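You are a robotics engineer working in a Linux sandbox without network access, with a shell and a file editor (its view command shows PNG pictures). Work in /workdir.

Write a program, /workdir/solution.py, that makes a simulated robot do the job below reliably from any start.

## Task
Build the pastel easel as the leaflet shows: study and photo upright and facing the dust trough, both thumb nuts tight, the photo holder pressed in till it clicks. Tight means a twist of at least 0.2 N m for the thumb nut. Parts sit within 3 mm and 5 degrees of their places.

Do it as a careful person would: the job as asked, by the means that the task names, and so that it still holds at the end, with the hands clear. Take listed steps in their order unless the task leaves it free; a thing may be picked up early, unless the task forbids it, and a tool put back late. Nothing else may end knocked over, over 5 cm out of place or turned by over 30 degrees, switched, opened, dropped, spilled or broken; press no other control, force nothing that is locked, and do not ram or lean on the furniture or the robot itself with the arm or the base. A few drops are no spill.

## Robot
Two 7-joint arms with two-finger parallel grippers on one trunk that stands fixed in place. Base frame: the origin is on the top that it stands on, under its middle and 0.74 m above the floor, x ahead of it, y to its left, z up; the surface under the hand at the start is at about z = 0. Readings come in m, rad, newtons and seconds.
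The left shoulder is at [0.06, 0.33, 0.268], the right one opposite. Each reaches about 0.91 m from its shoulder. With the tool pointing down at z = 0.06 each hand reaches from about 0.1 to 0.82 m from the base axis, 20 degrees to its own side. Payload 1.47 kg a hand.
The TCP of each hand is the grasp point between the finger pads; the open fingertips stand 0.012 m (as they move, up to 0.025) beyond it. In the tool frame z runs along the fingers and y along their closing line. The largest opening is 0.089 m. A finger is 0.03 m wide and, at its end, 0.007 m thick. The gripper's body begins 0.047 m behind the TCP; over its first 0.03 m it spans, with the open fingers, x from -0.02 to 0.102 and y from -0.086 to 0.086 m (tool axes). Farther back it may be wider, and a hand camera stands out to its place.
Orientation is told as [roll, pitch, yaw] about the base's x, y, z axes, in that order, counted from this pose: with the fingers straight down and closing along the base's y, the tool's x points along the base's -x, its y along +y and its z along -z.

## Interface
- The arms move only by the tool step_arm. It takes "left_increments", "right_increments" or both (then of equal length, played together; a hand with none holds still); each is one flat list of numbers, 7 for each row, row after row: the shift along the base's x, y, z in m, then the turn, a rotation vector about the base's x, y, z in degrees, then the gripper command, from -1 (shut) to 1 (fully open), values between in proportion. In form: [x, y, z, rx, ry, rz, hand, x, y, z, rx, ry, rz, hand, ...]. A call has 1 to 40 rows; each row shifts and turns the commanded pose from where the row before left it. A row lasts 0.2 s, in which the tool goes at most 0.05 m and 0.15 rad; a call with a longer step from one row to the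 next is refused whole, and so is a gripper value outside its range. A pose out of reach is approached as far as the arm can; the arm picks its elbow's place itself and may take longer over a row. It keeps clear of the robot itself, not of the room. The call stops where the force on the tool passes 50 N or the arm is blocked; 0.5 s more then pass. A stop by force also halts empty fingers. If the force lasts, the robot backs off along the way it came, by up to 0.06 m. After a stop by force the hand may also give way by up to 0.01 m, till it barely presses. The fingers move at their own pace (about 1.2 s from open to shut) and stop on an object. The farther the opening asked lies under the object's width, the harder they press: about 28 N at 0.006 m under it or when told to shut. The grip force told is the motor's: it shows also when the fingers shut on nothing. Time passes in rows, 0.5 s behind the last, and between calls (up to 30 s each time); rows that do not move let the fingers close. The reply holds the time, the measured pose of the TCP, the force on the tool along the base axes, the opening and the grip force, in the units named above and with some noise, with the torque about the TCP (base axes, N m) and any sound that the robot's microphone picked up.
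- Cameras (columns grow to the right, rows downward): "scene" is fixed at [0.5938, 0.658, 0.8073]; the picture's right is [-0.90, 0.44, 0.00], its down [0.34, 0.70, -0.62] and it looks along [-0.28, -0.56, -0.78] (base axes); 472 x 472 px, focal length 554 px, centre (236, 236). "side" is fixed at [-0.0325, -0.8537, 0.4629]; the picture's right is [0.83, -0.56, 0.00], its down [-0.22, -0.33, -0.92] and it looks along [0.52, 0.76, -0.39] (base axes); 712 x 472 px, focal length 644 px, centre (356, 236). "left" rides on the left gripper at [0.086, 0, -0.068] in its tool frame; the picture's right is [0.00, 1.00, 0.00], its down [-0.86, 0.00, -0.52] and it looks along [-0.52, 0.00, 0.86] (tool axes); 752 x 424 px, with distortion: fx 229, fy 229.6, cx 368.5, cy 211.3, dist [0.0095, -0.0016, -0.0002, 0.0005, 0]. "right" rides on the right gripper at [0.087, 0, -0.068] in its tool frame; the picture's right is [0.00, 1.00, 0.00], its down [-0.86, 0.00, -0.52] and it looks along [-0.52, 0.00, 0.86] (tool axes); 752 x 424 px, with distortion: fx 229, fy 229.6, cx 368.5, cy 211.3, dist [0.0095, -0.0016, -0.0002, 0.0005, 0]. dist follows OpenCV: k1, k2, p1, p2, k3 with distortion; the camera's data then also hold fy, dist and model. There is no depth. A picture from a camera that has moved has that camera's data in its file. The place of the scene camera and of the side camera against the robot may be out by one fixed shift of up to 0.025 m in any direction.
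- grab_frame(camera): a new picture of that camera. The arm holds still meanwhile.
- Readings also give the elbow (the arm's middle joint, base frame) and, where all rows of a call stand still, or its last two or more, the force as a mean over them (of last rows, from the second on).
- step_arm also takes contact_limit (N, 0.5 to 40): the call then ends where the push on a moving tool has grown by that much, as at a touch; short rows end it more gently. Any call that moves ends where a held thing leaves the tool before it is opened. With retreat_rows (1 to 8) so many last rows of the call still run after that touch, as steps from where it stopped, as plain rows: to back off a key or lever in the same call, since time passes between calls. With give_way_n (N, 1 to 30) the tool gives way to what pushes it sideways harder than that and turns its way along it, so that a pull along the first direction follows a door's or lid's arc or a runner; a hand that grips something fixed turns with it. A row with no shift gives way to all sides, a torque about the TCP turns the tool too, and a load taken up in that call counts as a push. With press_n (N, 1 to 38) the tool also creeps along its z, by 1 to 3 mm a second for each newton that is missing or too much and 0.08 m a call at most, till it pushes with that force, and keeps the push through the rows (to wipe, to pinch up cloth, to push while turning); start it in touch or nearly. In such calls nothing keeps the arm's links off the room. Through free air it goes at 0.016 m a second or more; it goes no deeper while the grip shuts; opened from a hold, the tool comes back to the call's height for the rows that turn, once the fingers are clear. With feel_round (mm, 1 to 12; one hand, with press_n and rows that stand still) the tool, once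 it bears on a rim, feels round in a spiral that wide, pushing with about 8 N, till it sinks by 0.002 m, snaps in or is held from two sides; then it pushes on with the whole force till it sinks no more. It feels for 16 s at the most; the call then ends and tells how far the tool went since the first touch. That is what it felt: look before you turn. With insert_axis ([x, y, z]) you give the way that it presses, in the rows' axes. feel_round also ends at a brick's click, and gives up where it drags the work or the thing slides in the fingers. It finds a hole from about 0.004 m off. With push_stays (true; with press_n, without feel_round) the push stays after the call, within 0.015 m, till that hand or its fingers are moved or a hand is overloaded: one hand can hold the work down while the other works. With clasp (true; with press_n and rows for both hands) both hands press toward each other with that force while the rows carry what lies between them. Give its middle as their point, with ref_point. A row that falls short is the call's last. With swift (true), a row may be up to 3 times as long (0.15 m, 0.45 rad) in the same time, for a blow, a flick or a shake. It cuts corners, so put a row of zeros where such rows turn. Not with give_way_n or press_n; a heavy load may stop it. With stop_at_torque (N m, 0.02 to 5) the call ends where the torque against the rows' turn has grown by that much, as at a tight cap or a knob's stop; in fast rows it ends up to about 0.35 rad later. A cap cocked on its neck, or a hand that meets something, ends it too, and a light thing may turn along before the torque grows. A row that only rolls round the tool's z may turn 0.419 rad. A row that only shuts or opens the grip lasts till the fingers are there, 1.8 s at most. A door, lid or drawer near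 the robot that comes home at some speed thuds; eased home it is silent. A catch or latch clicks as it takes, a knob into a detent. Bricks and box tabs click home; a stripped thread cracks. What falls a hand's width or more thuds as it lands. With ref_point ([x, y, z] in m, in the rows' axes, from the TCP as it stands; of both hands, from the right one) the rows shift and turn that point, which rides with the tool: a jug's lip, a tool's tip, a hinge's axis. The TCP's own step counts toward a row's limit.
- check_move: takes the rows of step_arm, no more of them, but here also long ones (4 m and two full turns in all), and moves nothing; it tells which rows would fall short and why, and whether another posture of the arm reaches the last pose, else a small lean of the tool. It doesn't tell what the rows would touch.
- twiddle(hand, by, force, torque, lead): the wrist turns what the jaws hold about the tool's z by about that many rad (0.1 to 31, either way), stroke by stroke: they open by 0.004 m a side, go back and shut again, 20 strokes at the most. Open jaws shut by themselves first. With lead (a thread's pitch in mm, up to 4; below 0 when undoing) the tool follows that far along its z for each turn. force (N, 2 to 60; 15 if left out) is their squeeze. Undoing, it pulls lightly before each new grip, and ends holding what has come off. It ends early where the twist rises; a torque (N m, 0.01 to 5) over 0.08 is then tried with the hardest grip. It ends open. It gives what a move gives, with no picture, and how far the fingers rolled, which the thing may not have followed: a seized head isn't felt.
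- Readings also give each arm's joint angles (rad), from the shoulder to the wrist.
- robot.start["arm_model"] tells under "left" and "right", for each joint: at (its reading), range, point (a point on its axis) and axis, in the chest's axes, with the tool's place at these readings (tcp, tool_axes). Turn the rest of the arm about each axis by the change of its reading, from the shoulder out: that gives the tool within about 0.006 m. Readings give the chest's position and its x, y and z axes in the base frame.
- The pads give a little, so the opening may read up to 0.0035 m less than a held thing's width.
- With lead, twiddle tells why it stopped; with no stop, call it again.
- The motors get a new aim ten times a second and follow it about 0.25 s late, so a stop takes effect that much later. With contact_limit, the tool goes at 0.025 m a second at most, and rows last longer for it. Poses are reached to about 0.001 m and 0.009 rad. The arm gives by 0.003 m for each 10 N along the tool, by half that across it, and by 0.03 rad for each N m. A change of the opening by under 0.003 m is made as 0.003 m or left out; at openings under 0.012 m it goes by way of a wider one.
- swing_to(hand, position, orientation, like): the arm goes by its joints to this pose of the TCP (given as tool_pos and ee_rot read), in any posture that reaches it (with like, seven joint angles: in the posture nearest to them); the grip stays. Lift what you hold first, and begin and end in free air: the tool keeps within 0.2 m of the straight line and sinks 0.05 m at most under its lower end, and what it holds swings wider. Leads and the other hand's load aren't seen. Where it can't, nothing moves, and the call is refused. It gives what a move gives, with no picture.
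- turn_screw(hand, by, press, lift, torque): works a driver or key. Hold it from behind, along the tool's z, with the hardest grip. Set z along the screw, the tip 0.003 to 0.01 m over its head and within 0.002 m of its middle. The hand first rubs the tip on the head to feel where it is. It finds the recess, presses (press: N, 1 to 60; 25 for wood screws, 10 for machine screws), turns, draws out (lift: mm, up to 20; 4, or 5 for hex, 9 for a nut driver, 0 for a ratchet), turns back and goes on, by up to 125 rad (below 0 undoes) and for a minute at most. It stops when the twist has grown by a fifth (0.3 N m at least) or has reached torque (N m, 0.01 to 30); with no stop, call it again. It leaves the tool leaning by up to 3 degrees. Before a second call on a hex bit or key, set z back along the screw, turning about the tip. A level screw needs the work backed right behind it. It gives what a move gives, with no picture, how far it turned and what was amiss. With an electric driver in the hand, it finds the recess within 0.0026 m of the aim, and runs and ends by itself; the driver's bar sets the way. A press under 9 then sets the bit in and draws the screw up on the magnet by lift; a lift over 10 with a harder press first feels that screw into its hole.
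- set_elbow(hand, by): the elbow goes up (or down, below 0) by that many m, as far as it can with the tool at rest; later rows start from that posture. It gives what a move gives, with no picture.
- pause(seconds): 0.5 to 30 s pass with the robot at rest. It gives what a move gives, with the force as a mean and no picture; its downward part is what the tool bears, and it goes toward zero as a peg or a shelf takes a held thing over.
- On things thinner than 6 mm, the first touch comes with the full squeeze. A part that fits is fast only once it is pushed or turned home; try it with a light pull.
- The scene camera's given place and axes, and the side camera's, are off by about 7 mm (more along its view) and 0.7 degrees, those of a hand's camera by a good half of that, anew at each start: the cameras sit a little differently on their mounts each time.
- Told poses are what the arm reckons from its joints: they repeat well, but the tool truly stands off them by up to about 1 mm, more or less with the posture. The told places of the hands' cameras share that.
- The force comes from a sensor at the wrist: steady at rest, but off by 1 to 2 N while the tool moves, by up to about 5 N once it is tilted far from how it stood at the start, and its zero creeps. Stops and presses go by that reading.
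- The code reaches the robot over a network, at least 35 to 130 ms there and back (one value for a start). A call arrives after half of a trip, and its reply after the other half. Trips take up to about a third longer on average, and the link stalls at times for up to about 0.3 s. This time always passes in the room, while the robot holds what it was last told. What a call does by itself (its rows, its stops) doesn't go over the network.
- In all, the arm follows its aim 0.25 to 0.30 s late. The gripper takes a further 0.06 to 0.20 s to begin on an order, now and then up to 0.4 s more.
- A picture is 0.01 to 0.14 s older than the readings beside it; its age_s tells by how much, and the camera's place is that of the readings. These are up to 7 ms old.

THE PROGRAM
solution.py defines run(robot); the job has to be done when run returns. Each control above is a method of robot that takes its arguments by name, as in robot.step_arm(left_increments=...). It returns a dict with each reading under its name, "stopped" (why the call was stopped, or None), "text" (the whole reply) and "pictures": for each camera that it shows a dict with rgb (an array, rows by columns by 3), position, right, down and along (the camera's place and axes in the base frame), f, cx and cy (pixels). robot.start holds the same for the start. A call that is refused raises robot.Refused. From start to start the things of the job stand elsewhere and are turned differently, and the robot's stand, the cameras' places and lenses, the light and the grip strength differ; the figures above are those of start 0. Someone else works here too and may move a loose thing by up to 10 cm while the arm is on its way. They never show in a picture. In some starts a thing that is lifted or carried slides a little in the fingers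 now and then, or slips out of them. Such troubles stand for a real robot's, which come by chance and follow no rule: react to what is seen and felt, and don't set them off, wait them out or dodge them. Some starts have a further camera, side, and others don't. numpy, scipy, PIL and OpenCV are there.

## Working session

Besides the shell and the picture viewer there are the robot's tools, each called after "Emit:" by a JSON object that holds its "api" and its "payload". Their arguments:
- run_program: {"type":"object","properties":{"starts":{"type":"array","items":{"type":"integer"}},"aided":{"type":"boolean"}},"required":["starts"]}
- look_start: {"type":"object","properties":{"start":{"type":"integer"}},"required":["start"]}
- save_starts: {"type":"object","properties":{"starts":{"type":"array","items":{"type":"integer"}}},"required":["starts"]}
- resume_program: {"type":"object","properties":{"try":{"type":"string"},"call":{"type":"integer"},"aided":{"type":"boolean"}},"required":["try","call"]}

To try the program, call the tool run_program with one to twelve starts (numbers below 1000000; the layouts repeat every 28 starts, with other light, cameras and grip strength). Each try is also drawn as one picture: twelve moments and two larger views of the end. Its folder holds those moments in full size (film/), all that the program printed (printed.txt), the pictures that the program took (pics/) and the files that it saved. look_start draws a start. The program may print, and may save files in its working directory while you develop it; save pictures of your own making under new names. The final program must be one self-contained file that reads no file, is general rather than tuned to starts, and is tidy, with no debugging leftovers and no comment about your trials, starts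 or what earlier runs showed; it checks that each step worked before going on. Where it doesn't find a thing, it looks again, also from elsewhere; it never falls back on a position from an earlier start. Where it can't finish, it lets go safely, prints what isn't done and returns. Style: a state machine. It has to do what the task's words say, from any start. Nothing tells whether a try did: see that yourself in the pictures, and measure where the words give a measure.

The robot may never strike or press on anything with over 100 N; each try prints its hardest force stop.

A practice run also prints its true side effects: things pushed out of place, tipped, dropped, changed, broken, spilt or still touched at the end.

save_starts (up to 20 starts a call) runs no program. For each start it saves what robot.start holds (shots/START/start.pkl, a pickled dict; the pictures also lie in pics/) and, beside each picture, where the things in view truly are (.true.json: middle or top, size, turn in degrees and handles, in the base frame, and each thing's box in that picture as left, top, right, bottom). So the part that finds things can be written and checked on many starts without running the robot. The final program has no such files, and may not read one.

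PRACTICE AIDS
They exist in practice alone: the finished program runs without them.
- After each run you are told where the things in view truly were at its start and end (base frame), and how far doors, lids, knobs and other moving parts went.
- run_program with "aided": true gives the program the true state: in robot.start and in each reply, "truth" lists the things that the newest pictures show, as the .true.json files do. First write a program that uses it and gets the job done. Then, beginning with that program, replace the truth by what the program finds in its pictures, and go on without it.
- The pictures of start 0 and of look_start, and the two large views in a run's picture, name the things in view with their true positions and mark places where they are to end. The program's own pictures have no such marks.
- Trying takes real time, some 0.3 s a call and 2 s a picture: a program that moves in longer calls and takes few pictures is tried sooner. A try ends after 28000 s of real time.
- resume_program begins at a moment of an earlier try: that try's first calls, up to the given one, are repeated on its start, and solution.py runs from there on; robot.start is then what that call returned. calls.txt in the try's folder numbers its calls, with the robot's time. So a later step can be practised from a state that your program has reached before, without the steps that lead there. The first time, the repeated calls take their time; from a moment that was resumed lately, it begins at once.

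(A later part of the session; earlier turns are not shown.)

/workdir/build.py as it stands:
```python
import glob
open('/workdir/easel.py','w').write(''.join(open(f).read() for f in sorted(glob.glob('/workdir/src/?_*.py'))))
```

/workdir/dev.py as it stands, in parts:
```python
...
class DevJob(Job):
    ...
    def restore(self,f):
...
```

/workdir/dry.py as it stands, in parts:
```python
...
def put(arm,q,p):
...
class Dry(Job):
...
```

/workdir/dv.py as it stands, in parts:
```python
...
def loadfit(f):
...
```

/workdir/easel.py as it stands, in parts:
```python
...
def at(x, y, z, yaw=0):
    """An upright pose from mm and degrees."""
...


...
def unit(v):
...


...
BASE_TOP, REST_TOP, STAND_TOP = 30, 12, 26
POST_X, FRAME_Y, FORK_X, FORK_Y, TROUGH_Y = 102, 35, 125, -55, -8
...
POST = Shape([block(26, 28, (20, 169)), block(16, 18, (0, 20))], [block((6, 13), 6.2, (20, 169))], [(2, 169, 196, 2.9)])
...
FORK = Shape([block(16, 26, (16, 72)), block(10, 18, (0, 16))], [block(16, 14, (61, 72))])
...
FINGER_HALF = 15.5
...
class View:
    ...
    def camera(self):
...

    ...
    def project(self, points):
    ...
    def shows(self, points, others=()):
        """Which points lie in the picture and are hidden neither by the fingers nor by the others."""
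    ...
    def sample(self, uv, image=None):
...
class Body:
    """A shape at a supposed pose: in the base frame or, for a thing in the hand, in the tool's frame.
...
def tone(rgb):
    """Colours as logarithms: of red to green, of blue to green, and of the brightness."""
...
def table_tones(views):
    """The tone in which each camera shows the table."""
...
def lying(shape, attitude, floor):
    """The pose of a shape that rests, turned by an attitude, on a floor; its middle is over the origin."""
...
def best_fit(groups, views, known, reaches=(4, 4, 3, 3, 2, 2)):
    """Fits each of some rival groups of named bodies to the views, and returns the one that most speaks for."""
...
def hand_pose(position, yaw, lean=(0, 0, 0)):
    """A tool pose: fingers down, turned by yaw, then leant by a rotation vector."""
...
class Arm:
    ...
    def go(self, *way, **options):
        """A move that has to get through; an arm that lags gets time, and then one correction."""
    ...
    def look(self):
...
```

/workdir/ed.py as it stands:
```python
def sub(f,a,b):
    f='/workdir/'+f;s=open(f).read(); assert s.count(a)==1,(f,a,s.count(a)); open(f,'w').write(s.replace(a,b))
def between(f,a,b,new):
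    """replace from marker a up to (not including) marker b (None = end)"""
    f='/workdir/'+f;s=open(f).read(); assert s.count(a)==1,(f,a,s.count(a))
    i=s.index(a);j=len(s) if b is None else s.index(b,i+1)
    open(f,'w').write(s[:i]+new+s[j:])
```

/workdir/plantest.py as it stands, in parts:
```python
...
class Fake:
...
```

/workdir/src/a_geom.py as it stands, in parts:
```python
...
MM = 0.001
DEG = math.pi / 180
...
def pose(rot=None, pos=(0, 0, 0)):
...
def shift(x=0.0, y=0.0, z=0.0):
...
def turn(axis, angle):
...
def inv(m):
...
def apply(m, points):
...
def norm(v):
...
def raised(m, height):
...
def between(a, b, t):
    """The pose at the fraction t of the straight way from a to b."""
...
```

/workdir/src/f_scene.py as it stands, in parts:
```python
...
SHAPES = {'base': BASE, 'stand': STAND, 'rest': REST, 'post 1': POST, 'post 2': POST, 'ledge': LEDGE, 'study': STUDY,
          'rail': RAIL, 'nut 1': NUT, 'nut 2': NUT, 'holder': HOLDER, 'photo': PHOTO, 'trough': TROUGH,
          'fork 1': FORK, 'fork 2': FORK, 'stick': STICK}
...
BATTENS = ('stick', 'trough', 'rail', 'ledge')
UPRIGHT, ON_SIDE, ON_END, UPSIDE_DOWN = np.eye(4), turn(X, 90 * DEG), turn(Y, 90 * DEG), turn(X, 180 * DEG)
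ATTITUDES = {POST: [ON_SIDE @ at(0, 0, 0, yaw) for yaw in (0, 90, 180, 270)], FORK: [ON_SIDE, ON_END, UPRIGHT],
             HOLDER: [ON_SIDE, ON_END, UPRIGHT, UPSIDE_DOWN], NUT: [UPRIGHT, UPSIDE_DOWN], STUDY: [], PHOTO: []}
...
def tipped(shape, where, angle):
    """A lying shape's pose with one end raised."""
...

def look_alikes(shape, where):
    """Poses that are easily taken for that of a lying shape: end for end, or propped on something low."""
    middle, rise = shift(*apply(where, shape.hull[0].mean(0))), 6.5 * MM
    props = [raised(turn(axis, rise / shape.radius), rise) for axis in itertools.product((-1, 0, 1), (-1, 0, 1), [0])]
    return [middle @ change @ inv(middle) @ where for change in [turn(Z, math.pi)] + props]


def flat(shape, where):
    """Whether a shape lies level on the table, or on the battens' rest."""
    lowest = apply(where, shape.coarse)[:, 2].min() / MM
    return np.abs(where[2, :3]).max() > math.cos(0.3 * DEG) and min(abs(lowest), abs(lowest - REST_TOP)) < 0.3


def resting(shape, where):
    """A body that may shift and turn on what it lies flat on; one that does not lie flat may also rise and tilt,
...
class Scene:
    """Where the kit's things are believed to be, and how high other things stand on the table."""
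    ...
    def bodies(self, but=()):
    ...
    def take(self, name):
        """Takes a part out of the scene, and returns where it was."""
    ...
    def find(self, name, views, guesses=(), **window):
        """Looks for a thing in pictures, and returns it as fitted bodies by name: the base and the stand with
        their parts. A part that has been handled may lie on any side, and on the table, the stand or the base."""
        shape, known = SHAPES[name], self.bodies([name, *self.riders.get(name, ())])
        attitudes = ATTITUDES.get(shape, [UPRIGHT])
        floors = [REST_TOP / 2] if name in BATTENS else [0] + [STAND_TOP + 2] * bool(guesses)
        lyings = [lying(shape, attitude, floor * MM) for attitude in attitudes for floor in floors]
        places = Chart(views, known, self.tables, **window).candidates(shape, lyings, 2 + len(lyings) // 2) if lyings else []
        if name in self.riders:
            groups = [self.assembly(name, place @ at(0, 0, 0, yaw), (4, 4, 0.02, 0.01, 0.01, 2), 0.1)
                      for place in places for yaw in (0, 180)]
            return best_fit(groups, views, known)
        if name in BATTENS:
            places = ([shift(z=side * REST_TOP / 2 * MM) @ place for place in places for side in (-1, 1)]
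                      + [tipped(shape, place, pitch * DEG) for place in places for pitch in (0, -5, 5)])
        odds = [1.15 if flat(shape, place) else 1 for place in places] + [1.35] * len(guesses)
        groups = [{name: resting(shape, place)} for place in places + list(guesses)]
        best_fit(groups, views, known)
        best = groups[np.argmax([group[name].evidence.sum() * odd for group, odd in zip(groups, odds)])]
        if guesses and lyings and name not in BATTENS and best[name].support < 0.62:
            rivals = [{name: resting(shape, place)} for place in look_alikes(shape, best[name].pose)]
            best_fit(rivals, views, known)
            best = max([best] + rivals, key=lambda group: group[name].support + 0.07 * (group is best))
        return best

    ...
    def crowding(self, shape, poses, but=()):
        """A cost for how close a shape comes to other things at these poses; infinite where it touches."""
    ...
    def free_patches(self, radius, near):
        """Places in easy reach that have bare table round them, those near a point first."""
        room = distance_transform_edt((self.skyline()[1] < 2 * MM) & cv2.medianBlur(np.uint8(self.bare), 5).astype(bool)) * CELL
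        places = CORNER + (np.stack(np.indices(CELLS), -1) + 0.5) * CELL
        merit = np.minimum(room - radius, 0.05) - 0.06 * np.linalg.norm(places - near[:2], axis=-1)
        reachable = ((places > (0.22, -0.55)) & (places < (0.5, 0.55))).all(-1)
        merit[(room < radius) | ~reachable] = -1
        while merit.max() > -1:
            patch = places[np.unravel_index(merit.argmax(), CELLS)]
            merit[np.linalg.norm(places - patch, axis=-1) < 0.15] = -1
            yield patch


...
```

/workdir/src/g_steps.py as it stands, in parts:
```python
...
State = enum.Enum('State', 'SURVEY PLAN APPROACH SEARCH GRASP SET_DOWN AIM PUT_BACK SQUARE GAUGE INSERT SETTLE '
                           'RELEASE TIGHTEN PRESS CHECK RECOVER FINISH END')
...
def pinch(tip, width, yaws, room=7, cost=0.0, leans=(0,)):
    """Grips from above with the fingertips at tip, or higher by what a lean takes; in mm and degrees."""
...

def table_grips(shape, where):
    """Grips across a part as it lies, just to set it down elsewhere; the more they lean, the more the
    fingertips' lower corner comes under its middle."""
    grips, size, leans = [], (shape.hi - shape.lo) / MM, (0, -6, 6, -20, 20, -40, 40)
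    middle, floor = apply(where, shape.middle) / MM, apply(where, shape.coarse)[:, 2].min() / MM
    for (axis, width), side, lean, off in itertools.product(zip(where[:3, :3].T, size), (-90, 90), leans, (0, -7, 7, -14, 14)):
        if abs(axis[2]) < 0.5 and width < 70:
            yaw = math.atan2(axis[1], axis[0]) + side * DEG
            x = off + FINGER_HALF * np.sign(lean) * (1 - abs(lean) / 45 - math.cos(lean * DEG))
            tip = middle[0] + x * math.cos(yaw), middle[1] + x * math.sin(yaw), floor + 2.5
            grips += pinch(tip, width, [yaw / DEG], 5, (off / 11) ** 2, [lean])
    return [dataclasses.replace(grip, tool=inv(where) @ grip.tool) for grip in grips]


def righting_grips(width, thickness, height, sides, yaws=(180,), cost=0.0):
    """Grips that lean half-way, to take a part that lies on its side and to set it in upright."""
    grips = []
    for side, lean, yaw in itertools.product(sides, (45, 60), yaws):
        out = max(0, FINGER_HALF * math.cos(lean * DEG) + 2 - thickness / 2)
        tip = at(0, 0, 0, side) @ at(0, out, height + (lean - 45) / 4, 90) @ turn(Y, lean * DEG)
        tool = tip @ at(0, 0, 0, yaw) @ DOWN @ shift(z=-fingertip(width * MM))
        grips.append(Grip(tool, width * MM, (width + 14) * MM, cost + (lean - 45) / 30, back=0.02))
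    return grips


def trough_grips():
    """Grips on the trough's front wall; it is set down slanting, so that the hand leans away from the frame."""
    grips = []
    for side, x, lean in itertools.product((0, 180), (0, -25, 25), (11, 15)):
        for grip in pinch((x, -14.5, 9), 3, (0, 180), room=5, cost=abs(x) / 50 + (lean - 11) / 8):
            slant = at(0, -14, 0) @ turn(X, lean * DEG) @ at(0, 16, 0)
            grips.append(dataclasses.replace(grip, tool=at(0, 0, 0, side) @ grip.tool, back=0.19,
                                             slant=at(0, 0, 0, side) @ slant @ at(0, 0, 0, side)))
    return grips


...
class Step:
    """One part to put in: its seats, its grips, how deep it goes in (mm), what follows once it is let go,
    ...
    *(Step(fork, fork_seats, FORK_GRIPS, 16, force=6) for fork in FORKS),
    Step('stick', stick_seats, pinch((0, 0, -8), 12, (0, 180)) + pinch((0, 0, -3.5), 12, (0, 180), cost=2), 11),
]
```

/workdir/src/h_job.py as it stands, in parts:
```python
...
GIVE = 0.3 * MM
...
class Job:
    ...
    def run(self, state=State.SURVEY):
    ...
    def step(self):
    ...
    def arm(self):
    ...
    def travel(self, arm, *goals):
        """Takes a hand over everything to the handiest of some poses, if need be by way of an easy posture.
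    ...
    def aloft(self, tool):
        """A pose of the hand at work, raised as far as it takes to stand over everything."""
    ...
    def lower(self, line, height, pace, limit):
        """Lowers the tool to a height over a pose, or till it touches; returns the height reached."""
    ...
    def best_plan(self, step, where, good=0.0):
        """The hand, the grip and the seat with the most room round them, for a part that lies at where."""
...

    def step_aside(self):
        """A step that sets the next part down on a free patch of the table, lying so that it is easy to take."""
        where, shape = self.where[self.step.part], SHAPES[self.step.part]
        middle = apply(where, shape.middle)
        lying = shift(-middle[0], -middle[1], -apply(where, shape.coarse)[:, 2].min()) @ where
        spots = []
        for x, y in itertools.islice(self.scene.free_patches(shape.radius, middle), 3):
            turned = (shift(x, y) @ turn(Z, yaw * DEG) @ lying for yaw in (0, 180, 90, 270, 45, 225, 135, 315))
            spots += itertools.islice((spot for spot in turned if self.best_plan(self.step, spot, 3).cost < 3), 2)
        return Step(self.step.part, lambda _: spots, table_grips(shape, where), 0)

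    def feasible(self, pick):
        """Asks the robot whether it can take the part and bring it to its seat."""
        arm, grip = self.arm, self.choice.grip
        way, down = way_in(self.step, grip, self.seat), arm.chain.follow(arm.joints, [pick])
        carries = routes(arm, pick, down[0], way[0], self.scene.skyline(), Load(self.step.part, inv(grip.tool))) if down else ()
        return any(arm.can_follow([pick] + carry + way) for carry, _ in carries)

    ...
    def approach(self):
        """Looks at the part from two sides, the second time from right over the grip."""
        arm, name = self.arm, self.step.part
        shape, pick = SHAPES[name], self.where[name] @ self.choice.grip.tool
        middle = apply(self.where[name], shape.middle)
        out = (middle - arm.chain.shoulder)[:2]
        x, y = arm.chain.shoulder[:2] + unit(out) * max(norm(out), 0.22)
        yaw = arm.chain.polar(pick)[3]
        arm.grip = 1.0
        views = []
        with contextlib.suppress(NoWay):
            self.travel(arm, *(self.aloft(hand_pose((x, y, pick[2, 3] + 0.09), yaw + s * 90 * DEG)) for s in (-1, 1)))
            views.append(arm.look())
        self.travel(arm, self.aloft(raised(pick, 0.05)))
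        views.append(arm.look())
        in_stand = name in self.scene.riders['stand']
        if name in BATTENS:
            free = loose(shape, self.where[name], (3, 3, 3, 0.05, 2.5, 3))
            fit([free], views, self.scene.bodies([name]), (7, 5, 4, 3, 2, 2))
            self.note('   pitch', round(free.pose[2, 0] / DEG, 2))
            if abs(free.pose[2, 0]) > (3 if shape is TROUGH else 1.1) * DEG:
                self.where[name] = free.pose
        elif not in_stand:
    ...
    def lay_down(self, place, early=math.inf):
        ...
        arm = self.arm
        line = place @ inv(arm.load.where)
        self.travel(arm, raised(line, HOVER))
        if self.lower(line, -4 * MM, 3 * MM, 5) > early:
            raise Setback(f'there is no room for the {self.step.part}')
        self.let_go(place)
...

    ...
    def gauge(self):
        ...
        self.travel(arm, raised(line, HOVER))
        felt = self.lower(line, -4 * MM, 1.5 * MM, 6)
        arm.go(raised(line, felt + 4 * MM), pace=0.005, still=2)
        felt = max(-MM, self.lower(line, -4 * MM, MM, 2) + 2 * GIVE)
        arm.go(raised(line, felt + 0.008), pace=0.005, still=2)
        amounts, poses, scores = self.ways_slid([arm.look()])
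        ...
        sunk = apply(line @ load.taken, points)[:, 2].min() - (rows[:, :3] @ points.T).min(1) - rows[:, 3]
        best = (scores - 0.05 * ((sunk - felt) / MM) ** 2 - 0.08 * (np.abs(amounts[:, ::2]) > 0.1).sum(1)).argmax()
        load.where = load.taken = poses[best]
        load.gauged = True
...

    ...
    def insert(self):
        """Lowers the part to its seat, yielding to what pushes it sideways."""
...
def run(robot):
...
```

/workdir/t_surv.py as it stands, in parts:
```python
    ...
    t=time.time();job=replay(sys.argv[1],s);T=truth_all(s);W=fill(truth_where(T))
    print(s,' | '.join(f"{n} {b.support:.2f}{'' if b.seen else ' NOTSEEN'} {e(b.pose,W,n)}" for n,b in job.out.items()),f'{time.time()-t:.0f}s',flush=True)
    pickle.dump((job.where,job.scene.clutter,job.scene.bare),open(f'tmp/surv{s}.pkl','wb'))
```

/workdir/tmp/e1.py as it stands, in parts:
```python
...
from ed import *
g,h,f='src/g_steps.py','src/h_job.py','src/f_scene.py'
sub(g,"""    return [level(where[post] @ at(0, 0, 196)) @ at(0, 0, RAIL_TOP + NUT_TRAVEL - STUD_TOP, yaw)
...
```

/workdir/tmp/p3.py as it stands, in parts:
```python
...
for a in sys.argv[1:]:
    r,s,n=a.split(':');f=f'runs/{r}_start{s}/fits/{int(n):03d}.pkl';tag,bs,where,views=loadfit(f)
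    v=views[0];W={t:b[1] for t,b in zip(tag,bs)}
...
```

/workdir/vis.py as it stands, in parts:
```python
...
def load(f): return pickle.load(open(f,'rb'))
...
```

View /workdir/tmp/a.png

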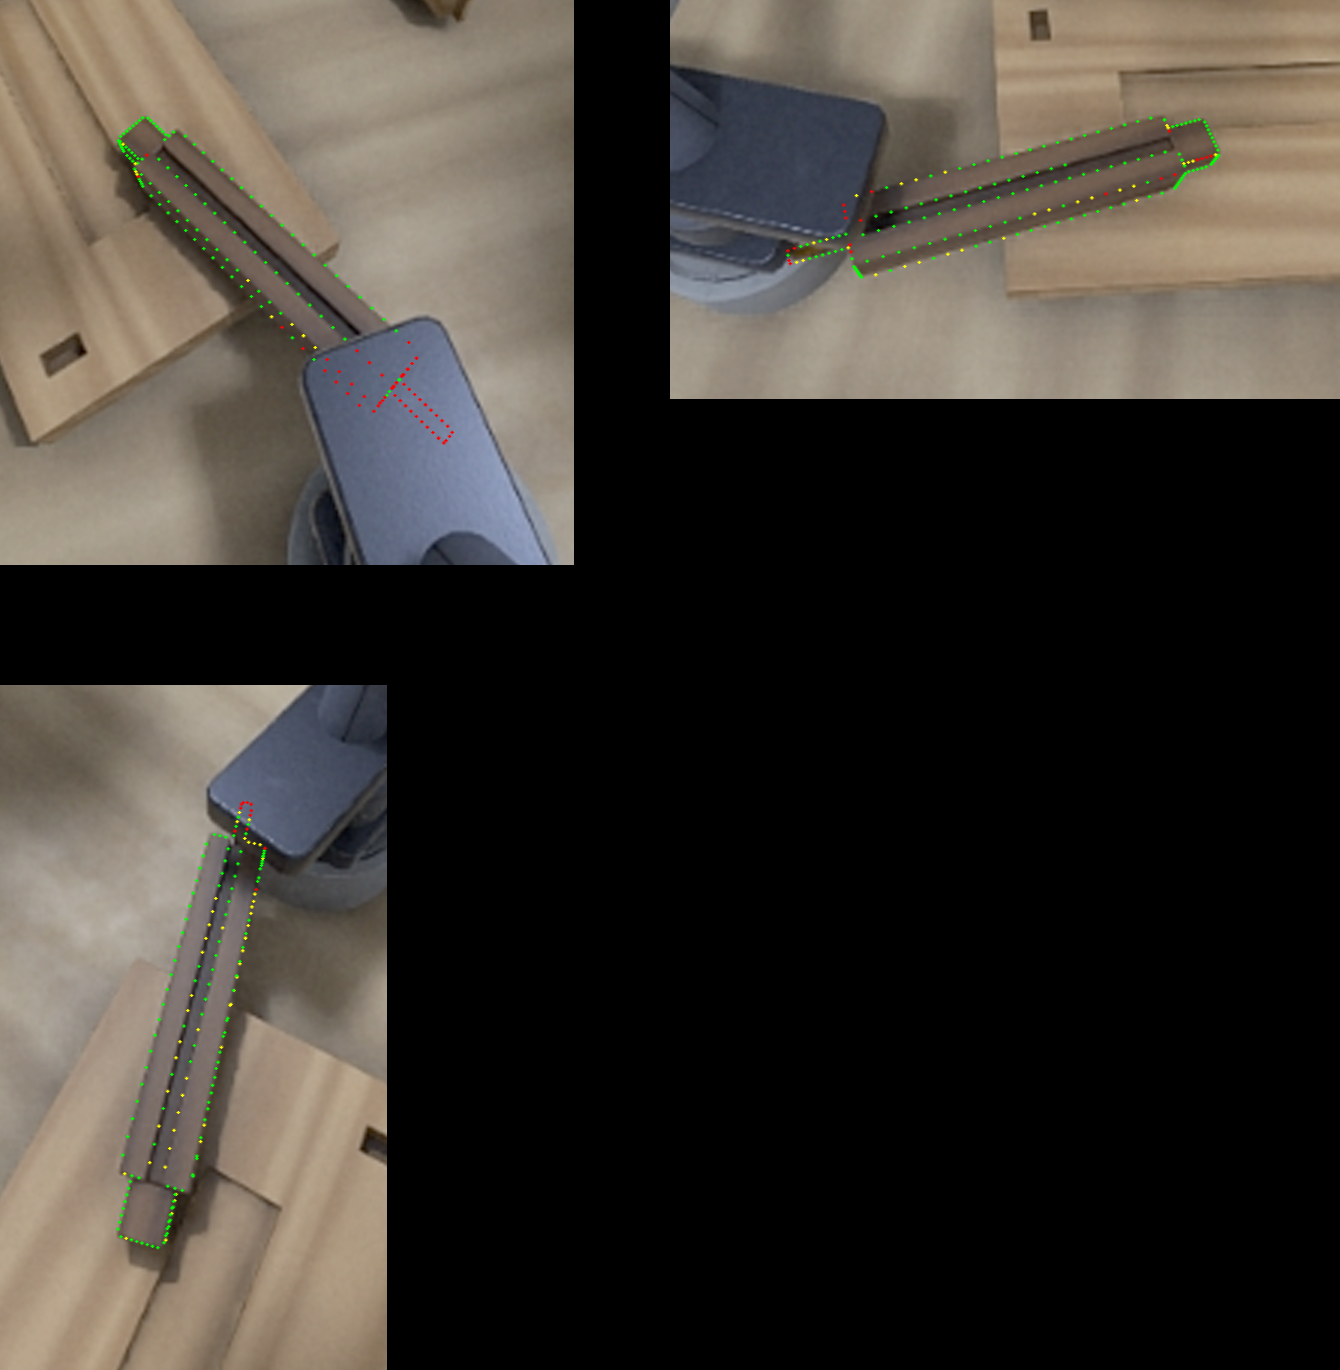

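```bash
cd /workdir && cat > tmp/e2.py <<'EOF'
import sys; sys.path.insert(0,'/workdir')
from ed import *
g,h,f='src/g_steps.py','src/h_job.py','src/f_scene.py'
# trough gauge
sub(h,"""        felt = self.lower(line, -4 * MM, 1.5 * MM, 6)
        arm.go(raised(line, felt + 4 * MM), pace=0.005, still=2)
        felt = max(-MM, self.lower(line, -4 * MM, MM, 2) + 2 * GIVE)
""","""        long = load.name in BATTENS
        if long:
            arm.go(raised(line, self.lower(line, -8 * MM, 1.5 * MM, 12) + 5 * MM), pace=0.005, still=2)
        felt = max(-MM, self.lower(line, -4 * MM, 1.5 * MM, 2))
""")
sub(h,"""        best = (scores - 0.05 * ((sunk - felt) / MM) ** 2 - 0.08 * (np.abs(amounts[:, ::2]) > 0.1).sum(1)).argmax()
""","""        doubts = (np.abs(amounts) > 0.1) @ (0.08, 0, 1 if long else 0.08)
        best = (scores - doubts - 0.05 * ((sunk - felt) / MM) ** 2).argmax()
""")
sub(g,"cost=abs(x) / 50 + (lean - 11) / 8","cost=abs(x) / 10 + (lean - 11) / 8")
sub(g,"pinch((0, 0, -3.5), 12, (0, 180), cost=2), 11),","pinch((0, 0, -3.5), 12, (0, 180), cost=2), 11,\n         if_slid=State.PUT_BACK),")
# fallen parts
between(g,"def table_grips(","def righting_grips(",'''def table_grips(shape, where):
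    """Grips across a part that lies flat on the table at where, just to set it down elsewhere; the more
    they lean, the more the fingertips' lower corner comes under its middle."""
    grips, size, leans = [], (shape.hi - shape.lo) / MM, (0, -6, 6, -20, 20, -40, 40)
    middle = apply(where, shape.middle) / MM
    for (axis, width), side, lean, off in itertools.product(zip(where[:3, :3].T, size), (-90, 90), leans, (0, -7, 7, -14, 14)):
        if abs(axis[2]) < 0.5 and width < 70:
            yaw = math.atan2(axis[1], axis[0]) + side * DEG
            x = off * max(1, size.max() / 60) + FINGER_HALF * np.sign(lean) * (1 - abs(lean) / 45 - math.cos(lean * DEG))
            tip = middle[0] + x * math.cos(yaw), middle[1] + x * math.sin(yaw), max(2.5, 2 * middle[2] - 20)
            grips += pinch(tip, width, [yaw / DEG], 5, (off / 11) ** 2, [lean])
    return [dataclasses.replace(grip, tool=inv(where) @ grip.tool) for grip in grips]


''')
between(h,"    def step_aside(self):","    def feasible(",'''    def step_aside(self):
        """A step that sets the next part down on a free patch of the table or the base, lying so that it is easy to take."""
        name, scene, shape = self.step.part, self.scene, SHAPES[self.step.part]
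        laid = settled(shape, self.where[name])
        easy = 3 + min((grip.cost for grip in self.step.grips if grip.back), default=0)
        patches = list(itertools.islice(scene.free_patches(shape.radius, apply(self.where[name], shape.middle)), 3))
        spots = []
        for patch in patches + [apply(self.where['base'], np.array([0, FORK_Y + 10, BASE_TOP]) * MM)]:
            turned = (shift(*patch) @ turn(Z, yaw * DEG) @ laid for yaw in (0, 180, 90, 270, 45, 225, 135, 315))
            free = (spot for spot in turned if scene.crowding(shape, [raised(spot, MM)], [name, 'base']) < 1)
            spots += itertools.islice((spot for spot in free if self.best_plan(self.step, spot, easy).cost < easy), 2)
        return Step(name, lambda _: spots, table_grips(shape, laid), 0)

''')
sub(f,"""            merit[np.linalg.norm(places - patch, axis=-1) < 0.15] = -1
            yield patch""","""            merit[np.linalg.norm(places - patch, axis=-1) < 0.15] = -1
            yield np.append(patch, 0)""")
between(f,"def look_alikes(","def flat(",'''def settled(shape, where):
    """The pose, over the origin, in which a shape comes to lie flat on the table."""
    up = where[:3, np.abs(where[2, :3]).argmax()]
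    return lying(shape, turn(np.cross(up, Z), np.sign(up[2])) @ pose(where[:3, :3]), 0)


def look_alikes(shape, where):
    """Poses that are easily taken for that of a lying shape: end for end, rolled over, or propped on something low."""
    middle, rise = shift(*apply(where, shape.hull[0].mean(0))), 6.5 * MM
    if shape is POST:
        changes = [turn(Z, end * math.pi) @ turn(where[:3, 2], k * math.pi / 2) for end in (0, 1) for k in range(4)][1:]
    else:
        changes = [turn(Z, math.pi)] + [raised(turn(axis, rise / shape.radius), rise)
                                        for axis in itertools.product((-1, 0, 1), (-1, 0, 1), [0])]
    return [middle @ change @ inv(middle) @ where for change in changes]


''')
sub(f,"""        odds = [1.15""","""        if shape is POST:
            halfway = [raised(place, STAND_TOP * MM - apply(place, shape.middle)[2]) for place in places[:3]]
            places += [tipped(shape, place, pitch * DEG) for place in halfway for pitch in (-10, 10)]
        odds = [1.15""")
sub(f,"""name not in BATTENS and best[name].support < 0.62:""","""name not in BATTENS and (best[name].support < 0.62 or shape is POST):""")
sub(f,"""            best = max([best] + rivals, key=lambda group: group[name].support + 0.07 * (group is best))
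""","""            best = max([best] + rivals, key=lambda group: group[name].tally.sum(0) @ (1, -0.6) if shape is POST
                       else group[name].support + 0.07 * (group is best))
""")
EOF
python tmp/e2.py && python build.py && sed -n '/^def pose/,/^def shift/p;/^def turn/,/^def /p' src/a_geom.py && cat > t_post.py <<'EOF'
from dv import *
import sys,time,pickle
from dev import *
from st import Fake
for a in sys.argv[1:]:
    r,s,n=a.split(':');d=f'runs/{r}_start{s}'
    tag,bs,where,views=loadfit(f'{d}/fits/{int(n):03d}.pkl');name=tag[0]
    class R: arms=[]
    sc=Scene(R);sc.where.update(where);sc.take(name);sc.tables={v.mount:table_tones(views)[v.mount] for v in views}
    p=apply(bs[0][1],SHAPES[name].middle);t=time.time()
    b=sc.find(name,views,[raised(bs[0][1],0.1)],corners=p[:2]+[[-0.2],[0.2]],pitch=2*MM)[name]
    print(a,name,round(b.support,2),b.tally.sum(0),np.round(apply(b.pose,b.shape.middle)/MM),'x',b.pose[:3,0],'z',b.pose[:3,2],f'{time.time()-t:.0f}s')
    if b.shape is POST:
        rv=[{name:resting(POST,q)} for q in look_alikes(POST,b.pose)];best_fit(rv,views,sc.bodies())
        print('   ',[round(x[name].tally.sum(0)@(1,-.6)) for x in [{name:b}]+rv],[round(x[name].support,2) for x in rv])
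EOF
python t_post.py 027:52:19 027:52:20 027:52:22
```

```text
def pose(rot=None, pos=(0, 0, 0)):
    m = np.eye(4)
    if rot is not None:
        m[:3, :3] = rot
    m[:3, 3] = pos
    return m


def shift(x=0.0, y=0.0, z=0.0):
def turn(axis, angle):
    return pose(cv2.Rodrigues(np.asarray(axis, float) * angle)[0])


def at(x, y, z, yaw=0):
027:52:19 post 2 0.72 [319.63 443.  ] [122.  17.  44.] x [0.024 0.02  1.   ] z [-0.89  -0.456  0.03 ] 7s
    [54, 41, 40, 27, 2, -31, -15, -19] [np.float64(0.7), np.float64(0.71), np.float64(0.67), np.float64(0.6), np.float64(0.52), np.float64(0.56), np.float64(0.56)]
027:52:20 post 2 0.71 [280.205 397.   ] [123.  17.  46.] x [-0.028 -0.017 -0.999] z [-0.89  -0.455  0.033] 7s
    [42, 22, 55, 34, -5, -20, 11, -32] [np.float64(0.66), np.float64(0.72), np.float64(0.68), np.float64(0.59), np.float64(0.55), np.float64(0.62), np.float64(0.52)]
027:52:22 post 2 0.72 [315.152 437.   ] [126.  18.  45.] x [-0.023 -0.028 -0.999] z [-0.888 -0.459  0.033] 7s
    [53, 27, 75, 35, -16, -17, 5, -29] [np.float64(0.67), np.float64(0.74), np.float64(0.68), np.float64(0.56), np.float64(0.56), np.float64(0.61), np.float64(0.53)]
```

```bash
cd /workdir && cat > t_groove.py <<'EOF'
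from dv import *
import sys,glob
def groove_shade(where, views, known):
    z = np.arange(35, 160, 5)
    shades = []
    for view in views:
        eye = unit(apply(inv(where), view.camera[:3, 3]) - POST.middle)
        if eye[0] > 0.3:
            lines = [apply(where, np.column_stack(np.broadcast_arrays(13, y, z)) * MM) for y in (-9, -2, 0, 2, 9)]
            shown = view.shows(lines[2], known)
            light = tone(view.sample(view.project(np.array(lines))))[..., 2]
            shades += list((light[[0, 4]].min(0) - light[1:4].min(0))[shown])
    return np.median(shades) if len(shades)>8 else np.nan
np.set_printoptions(precision=2,suppress=True)
for n in range(19,27):
    tag,bs,where,views=loadfit(f'runs/027_start52/fits/{n:03d}.pkl');P=bs[0][1]
    if P[2,0]<0: P=P@at(0,0,0,180)
    print(n,np.array([groove_shade(P@at(0,0,0,90*k),views,[]) for k in range(4)]))
for d in sorted(glob.glob('runs/027_start*'))+sorted(glob.glob('runs/022_start*')):
    out=[]
    for f in sorted(glob.glob(d+'/fits/*.pkl'))[1:20]:
        tag=load(f)[0]
        if tag in(['post 1'],['post 2']):
            tag,bs,where,views=loadfit(f)
            if bs[0][2] or len(views)!=2: continue
            known=[Body(SHAPES[k],w) for k,w in where.items() if k!=tag[0]]
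            out.append(np.array([groove_shade(bs[0][1]@at(0,0,0,90*k),views,known) for k in range(4)]))
    print(d[5:],*out)
EOF
python t_groove.py
```

```text
19 [0.79  nan  nan  nan]
20 [0.84  nan  nan  nan]
21 [0.82  nan  nan  nan]
22 [0.88  nan  nan  nan]
23 [0.78  nan  nan  nan]
24 [0.79  nan  nan  nan]
25 [0.86  nan  nan  nan]
26 [0.83  nan  nan  nan]
027_start30 [ nan 0.13 0.06  nan] [ nan  nan 0.05 0.03]
027_start31 [ nan 0.11 0.04  nan] [  nan   nan  0.06 -0.02]
027_start33 [ nan 0.12 0.04  nan] [ 1.66   nan   nan -0.07] [  nan   nan   nan -0.04] [ 1.97   nan   nan -0.06]
027_start35 [ nan 0.12 0.06  nan] [ nan 0.02 0.01  nan]
027_start36 [ nan 0.13 0.03  nan] [ 1.49   nan   nan -0.03]
027_start38 [ nan 0.11 0.05  nan] [  nan   nan  0.04 -0.04]
027_start46 [ nan 0.11 0.04  nan] [  nan   nan  0.08 -0.01]
027_start48 [ nan 0.16 0.07  nan] [  nan   nan  0.03 -0.04]
027_start51 [ nan 0.12 0.08  nan] [  nan   nan  0.06 -0.03]
027_start52 [ nan 0.14 0.08  nan] [  nan   nan  0.04 -0.02]
027_start54 [ nan 0.15 0.    nan] [ 1.83   nan   nan -0.04]
027_start57 [ nan 0.12 0.07  nan] [  nan -0.    0.06   nan]
022_start0 [ nan 0.13 0.04  nan] [  nan   nan  0.06 -0.03]
022_start1 [ nan 0.12 0.06  nan] [  nan  0.02 -0.     nan]
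022_start10 [ nan 0.12 0.07  nan] [ nan 0.02 0.01  nan]
022_start11 [ nan 0.15 0.07  nan] [ 1.3    nan   nan -0.06]
022_start2 [ nan 0.13 0.06  nan] [  nan   nan  0.06 -0.02]
022_start3 [ nan 0.12 0.04  nan] [  nan   nan  0.04 -0.04]
022_start4 [ nan 0.11 0.06  nan] [  nan   nan  0.09 -0.01]
022_start5 [1.62 0.13  nan  nan] [ nan 0.13  nan  nan] [ nan 0.14  nan  nan] [ 2.     nan   nan -0.07]
022_start6 [ nan 0.14 0.08  nan] [ nan 0.02 0.02  nan]
022_start7 [ nan 0.13 0.06  nan] [ nan 0.02 0.01  nan]
022_start8 [ nan 0.14 0.04  nan] [ 1.68   nan   nan -0.06]
022_start9 [ nan 0.14 0.06  nan] [  nan   nan  0.04 -0.04]
```

```bash
cd /workdir && cat > tmp/e3.py <<'EOF'
import sys; sys.path.insert(0,'/workdir')
from ed import *
g,h,f='src/g_steps.py','src/h_job.py','src/f_scene.py'
between(f,"def look_alikes(","def flat(",'''def look_alikes(shape, where):
    """Poses that are easily taken for that of a lying shape: end for end, or propped on something low."""
    middle, rise = shift(*apply(where, shape.hull[0].mean(0))), 6.5 * MM
    props = [raised(turn(axis, rise / shape.radius), rise) for axis in itertools.product((-1, 0, 1), (-1, 0, 1), [0])]
    return [middle @ change @ inv(middle) @ where for change in [turn(Z, math.pi)] + props]


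def groove_shade(where, views, known):
    """How much darker than the face beside it a post's groove looks; middling if no view shows that face."""
    lines = apply(where, np.stack(np.broadcast_arrays(13, np.c_[[-9, -2, 0, 2, 9]], np.arange(35, 160, 5)), -1) * MM)
    shades = []
    for view in views:
        if unit(apply(inv(where), view.camera[:3, 3]) - POST.middle)[0] > 0.3:
            light = tone(view.sample(view.project(lines)))[..., 2]
            shades += list((light[[0, 4]].min(0) - light[1:4].min(0))[view.shows(lines[2], known)])
    return np.median(shades) if len(shades) > 8 else 0.35 - 0.03 * where[2, 0]


''')
sub(f,"""name not in BATTENS and (best[name].support < 0.62 or shape is POST):""","""name not in BATTENS and best[name].support < 0.62:""")
sub(f,"""            best = max([best] + rivals, key=lambda group: group[name].tally.sum(0) @ (1, -0.6) if shape is POST
                       else group[name].support + 0.07 * (group is best))
""","""            best = max([best] + rivals, key=lambda group: group[name].support + 0.07 * (group is best))
        if shape is POST and best[name].pose[2, 2] < 0.9:
            rolled = max((best[name].pose @ at(0, 0, 0, yaw) for yaw in (0, 90, 180, 270)), key=lambda p: groove_shade(p, views, known))
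            best = best_fit([{name: resting(shape, rolled)}], views, known)
""")
sub(f,"{POST: [ON_SIDE @ at(0, 0, 0, yaw) for yaw in (0, 90, 180, 270)], FORK","{POST: [ON_SIDE, ON_END], FORK")
sub(h,"""        views = []
        with contextlib.suppress(NoWay):
            self.travel(arm, *(self.aloft(hand_pose((x, y, pick[2, 3] + 0.09), yaw + s * 90 * DEG)) for s in (-1, 1)))
            views.append(arm.look())
        self.travel(arm, self.aloft(raised(pick, 0.05)))
        views.append(arm.look())
        in_stand = name in self.scene.riders['stand']
""","""        views, in_stand = [], name in self.scene.riders['stand']
        sides = [self.aloft(hand_pose((x, y, pick[2, 3] + 0.09), yaw + s * 90 * DEG)) for s in (-1, 1)]
        for goals in (sides[:1], sides[1:]) if shape is POST and not in_stand else [sides]:
            with contextlib.suppress(NoWay):
                self.travel(arm, *goals)
                views.append(arm.look())
        self.travel(arm, self.aloft(raised(pick, 0.05)))
        views.append(arm.look())
""")
sub(h,'"""Looks at the part from two sides, the second time from right over the grip."""','"""Looks at the part from one side (at a fallen post from both, for its groove) and from right over the grip."""')
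sub(h,"""        if self.lower(line, -4 * MM, 3 * MM, 5) > early:""","""        if self.lower(line, -4 * MM, 3 * MM, 9 if SHAPES[arm.load.name] is POST else 5) > early:""")
EOF
python tmp/e3.py && python build.py && sed -i '/if b.shape is POST:/,$d' t_post.py && python t_post.py 027:52:19 027:52:20 027:52:22 && cat > t_plan52.py <<'EOF'
from dry import *
job=Dry(Fake(24));job.rig.job=job;job.out=[];job.rig.reading=dict(job.rig.reading)
st=DevJob.restore(job,'runs/027_start52/states/0146_PLAN.pkl')
for a in job.rig.arms: put(a,job.saved['joints'][a.side],a.aim)
os.environ['ALL']='1';job.steps[:]=job.steps[:1];t=time.time()
job.run(State.PLAN);print(job.out,time.time()-t)
EOF
python t_plan52.py
```

```text
027:52:19 post 2 0.73 [330.891 454.   ] [122.  17.  45.] x [0.027 0.023 0.999] z [-0.89  -0.456  0.034] 4s
027:52:20 post 2 0.73 [331.437 456.   ] [123.  17.  46.] x [0.025 0.015 1.   ] z [-0.89  -0.455  0.029] 3s
027:52:22 post 2 0.73 [365.893 503.   ] [126.  18.  45.] x [0.022 0.027 0.999] z [-0.888 -0.458  0.032] 4s
['[post 2 UNWIND]', 'swing', '[post 2 PLAN no way to hold the post 2]', '[post 2 UNWIND]', '[post 2 PLAN no way to hold the post 2]', '[post 2 UNWIND]', '[post 2 PLAN no way to hold the post 2]', '[post 2 UNWIND]', '[post 2 PLAN no way to hold the post 2]', '[post 2 UNWIND]', '[post 2 PLAN no way to hold the post 2]', '[post 2 UNWIND]', '[post 2 PLAN no way to hold the post 2]', '[post 2 UNWIND]', '[post 2 PLAN no way to hold the post 2]', '[post 2 UNWIND]', '[post 2 PLAN no way to hold the post 2]', 'FAILED post 2'] 22.709537267684937
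```

```bash
cd /workdir && ls && wc -l src/*.py
```

```text
__pycache__
build.py
checkstat.py
dev.py
devlib.py
dims.py
dry.py
dv.py
easel.py
ed.py
feelstat.py
heldset.py
heldstat.py
lg
mc.py
pics
plantest.py
runs
shots
showfit.py
slides.py
solution.py
solution_dev.py
src
src_bak1
st.py
start0
supstat.py
sv.py
t1.py
t2.py
t3.py
t4.py
t_appr.py
t_cal.py
t_cal2.py
t_cal3.py
t_close.py
t_clut.py
t_find.py
t_fing.py
t_groove.py
t_held.py
t_ortho.py
t_plan52.py
t_post.py
t_prop.py
t_rel.py
t_sq.py
t_sq2.py
t_surv.py
t_tilt.py
t_z.py
tmp
vis.py
why.py
why2.py
x_press.py
   230 src/a_geom.py
    69 src/b_parts.py
   243 src/c_fit.py
   166 src/d_find.py
   243 src/e_arm.py
   227 src/f_scene.py
   159 src/g_steps.py
   716 src/h_job.py
  2053 total
```

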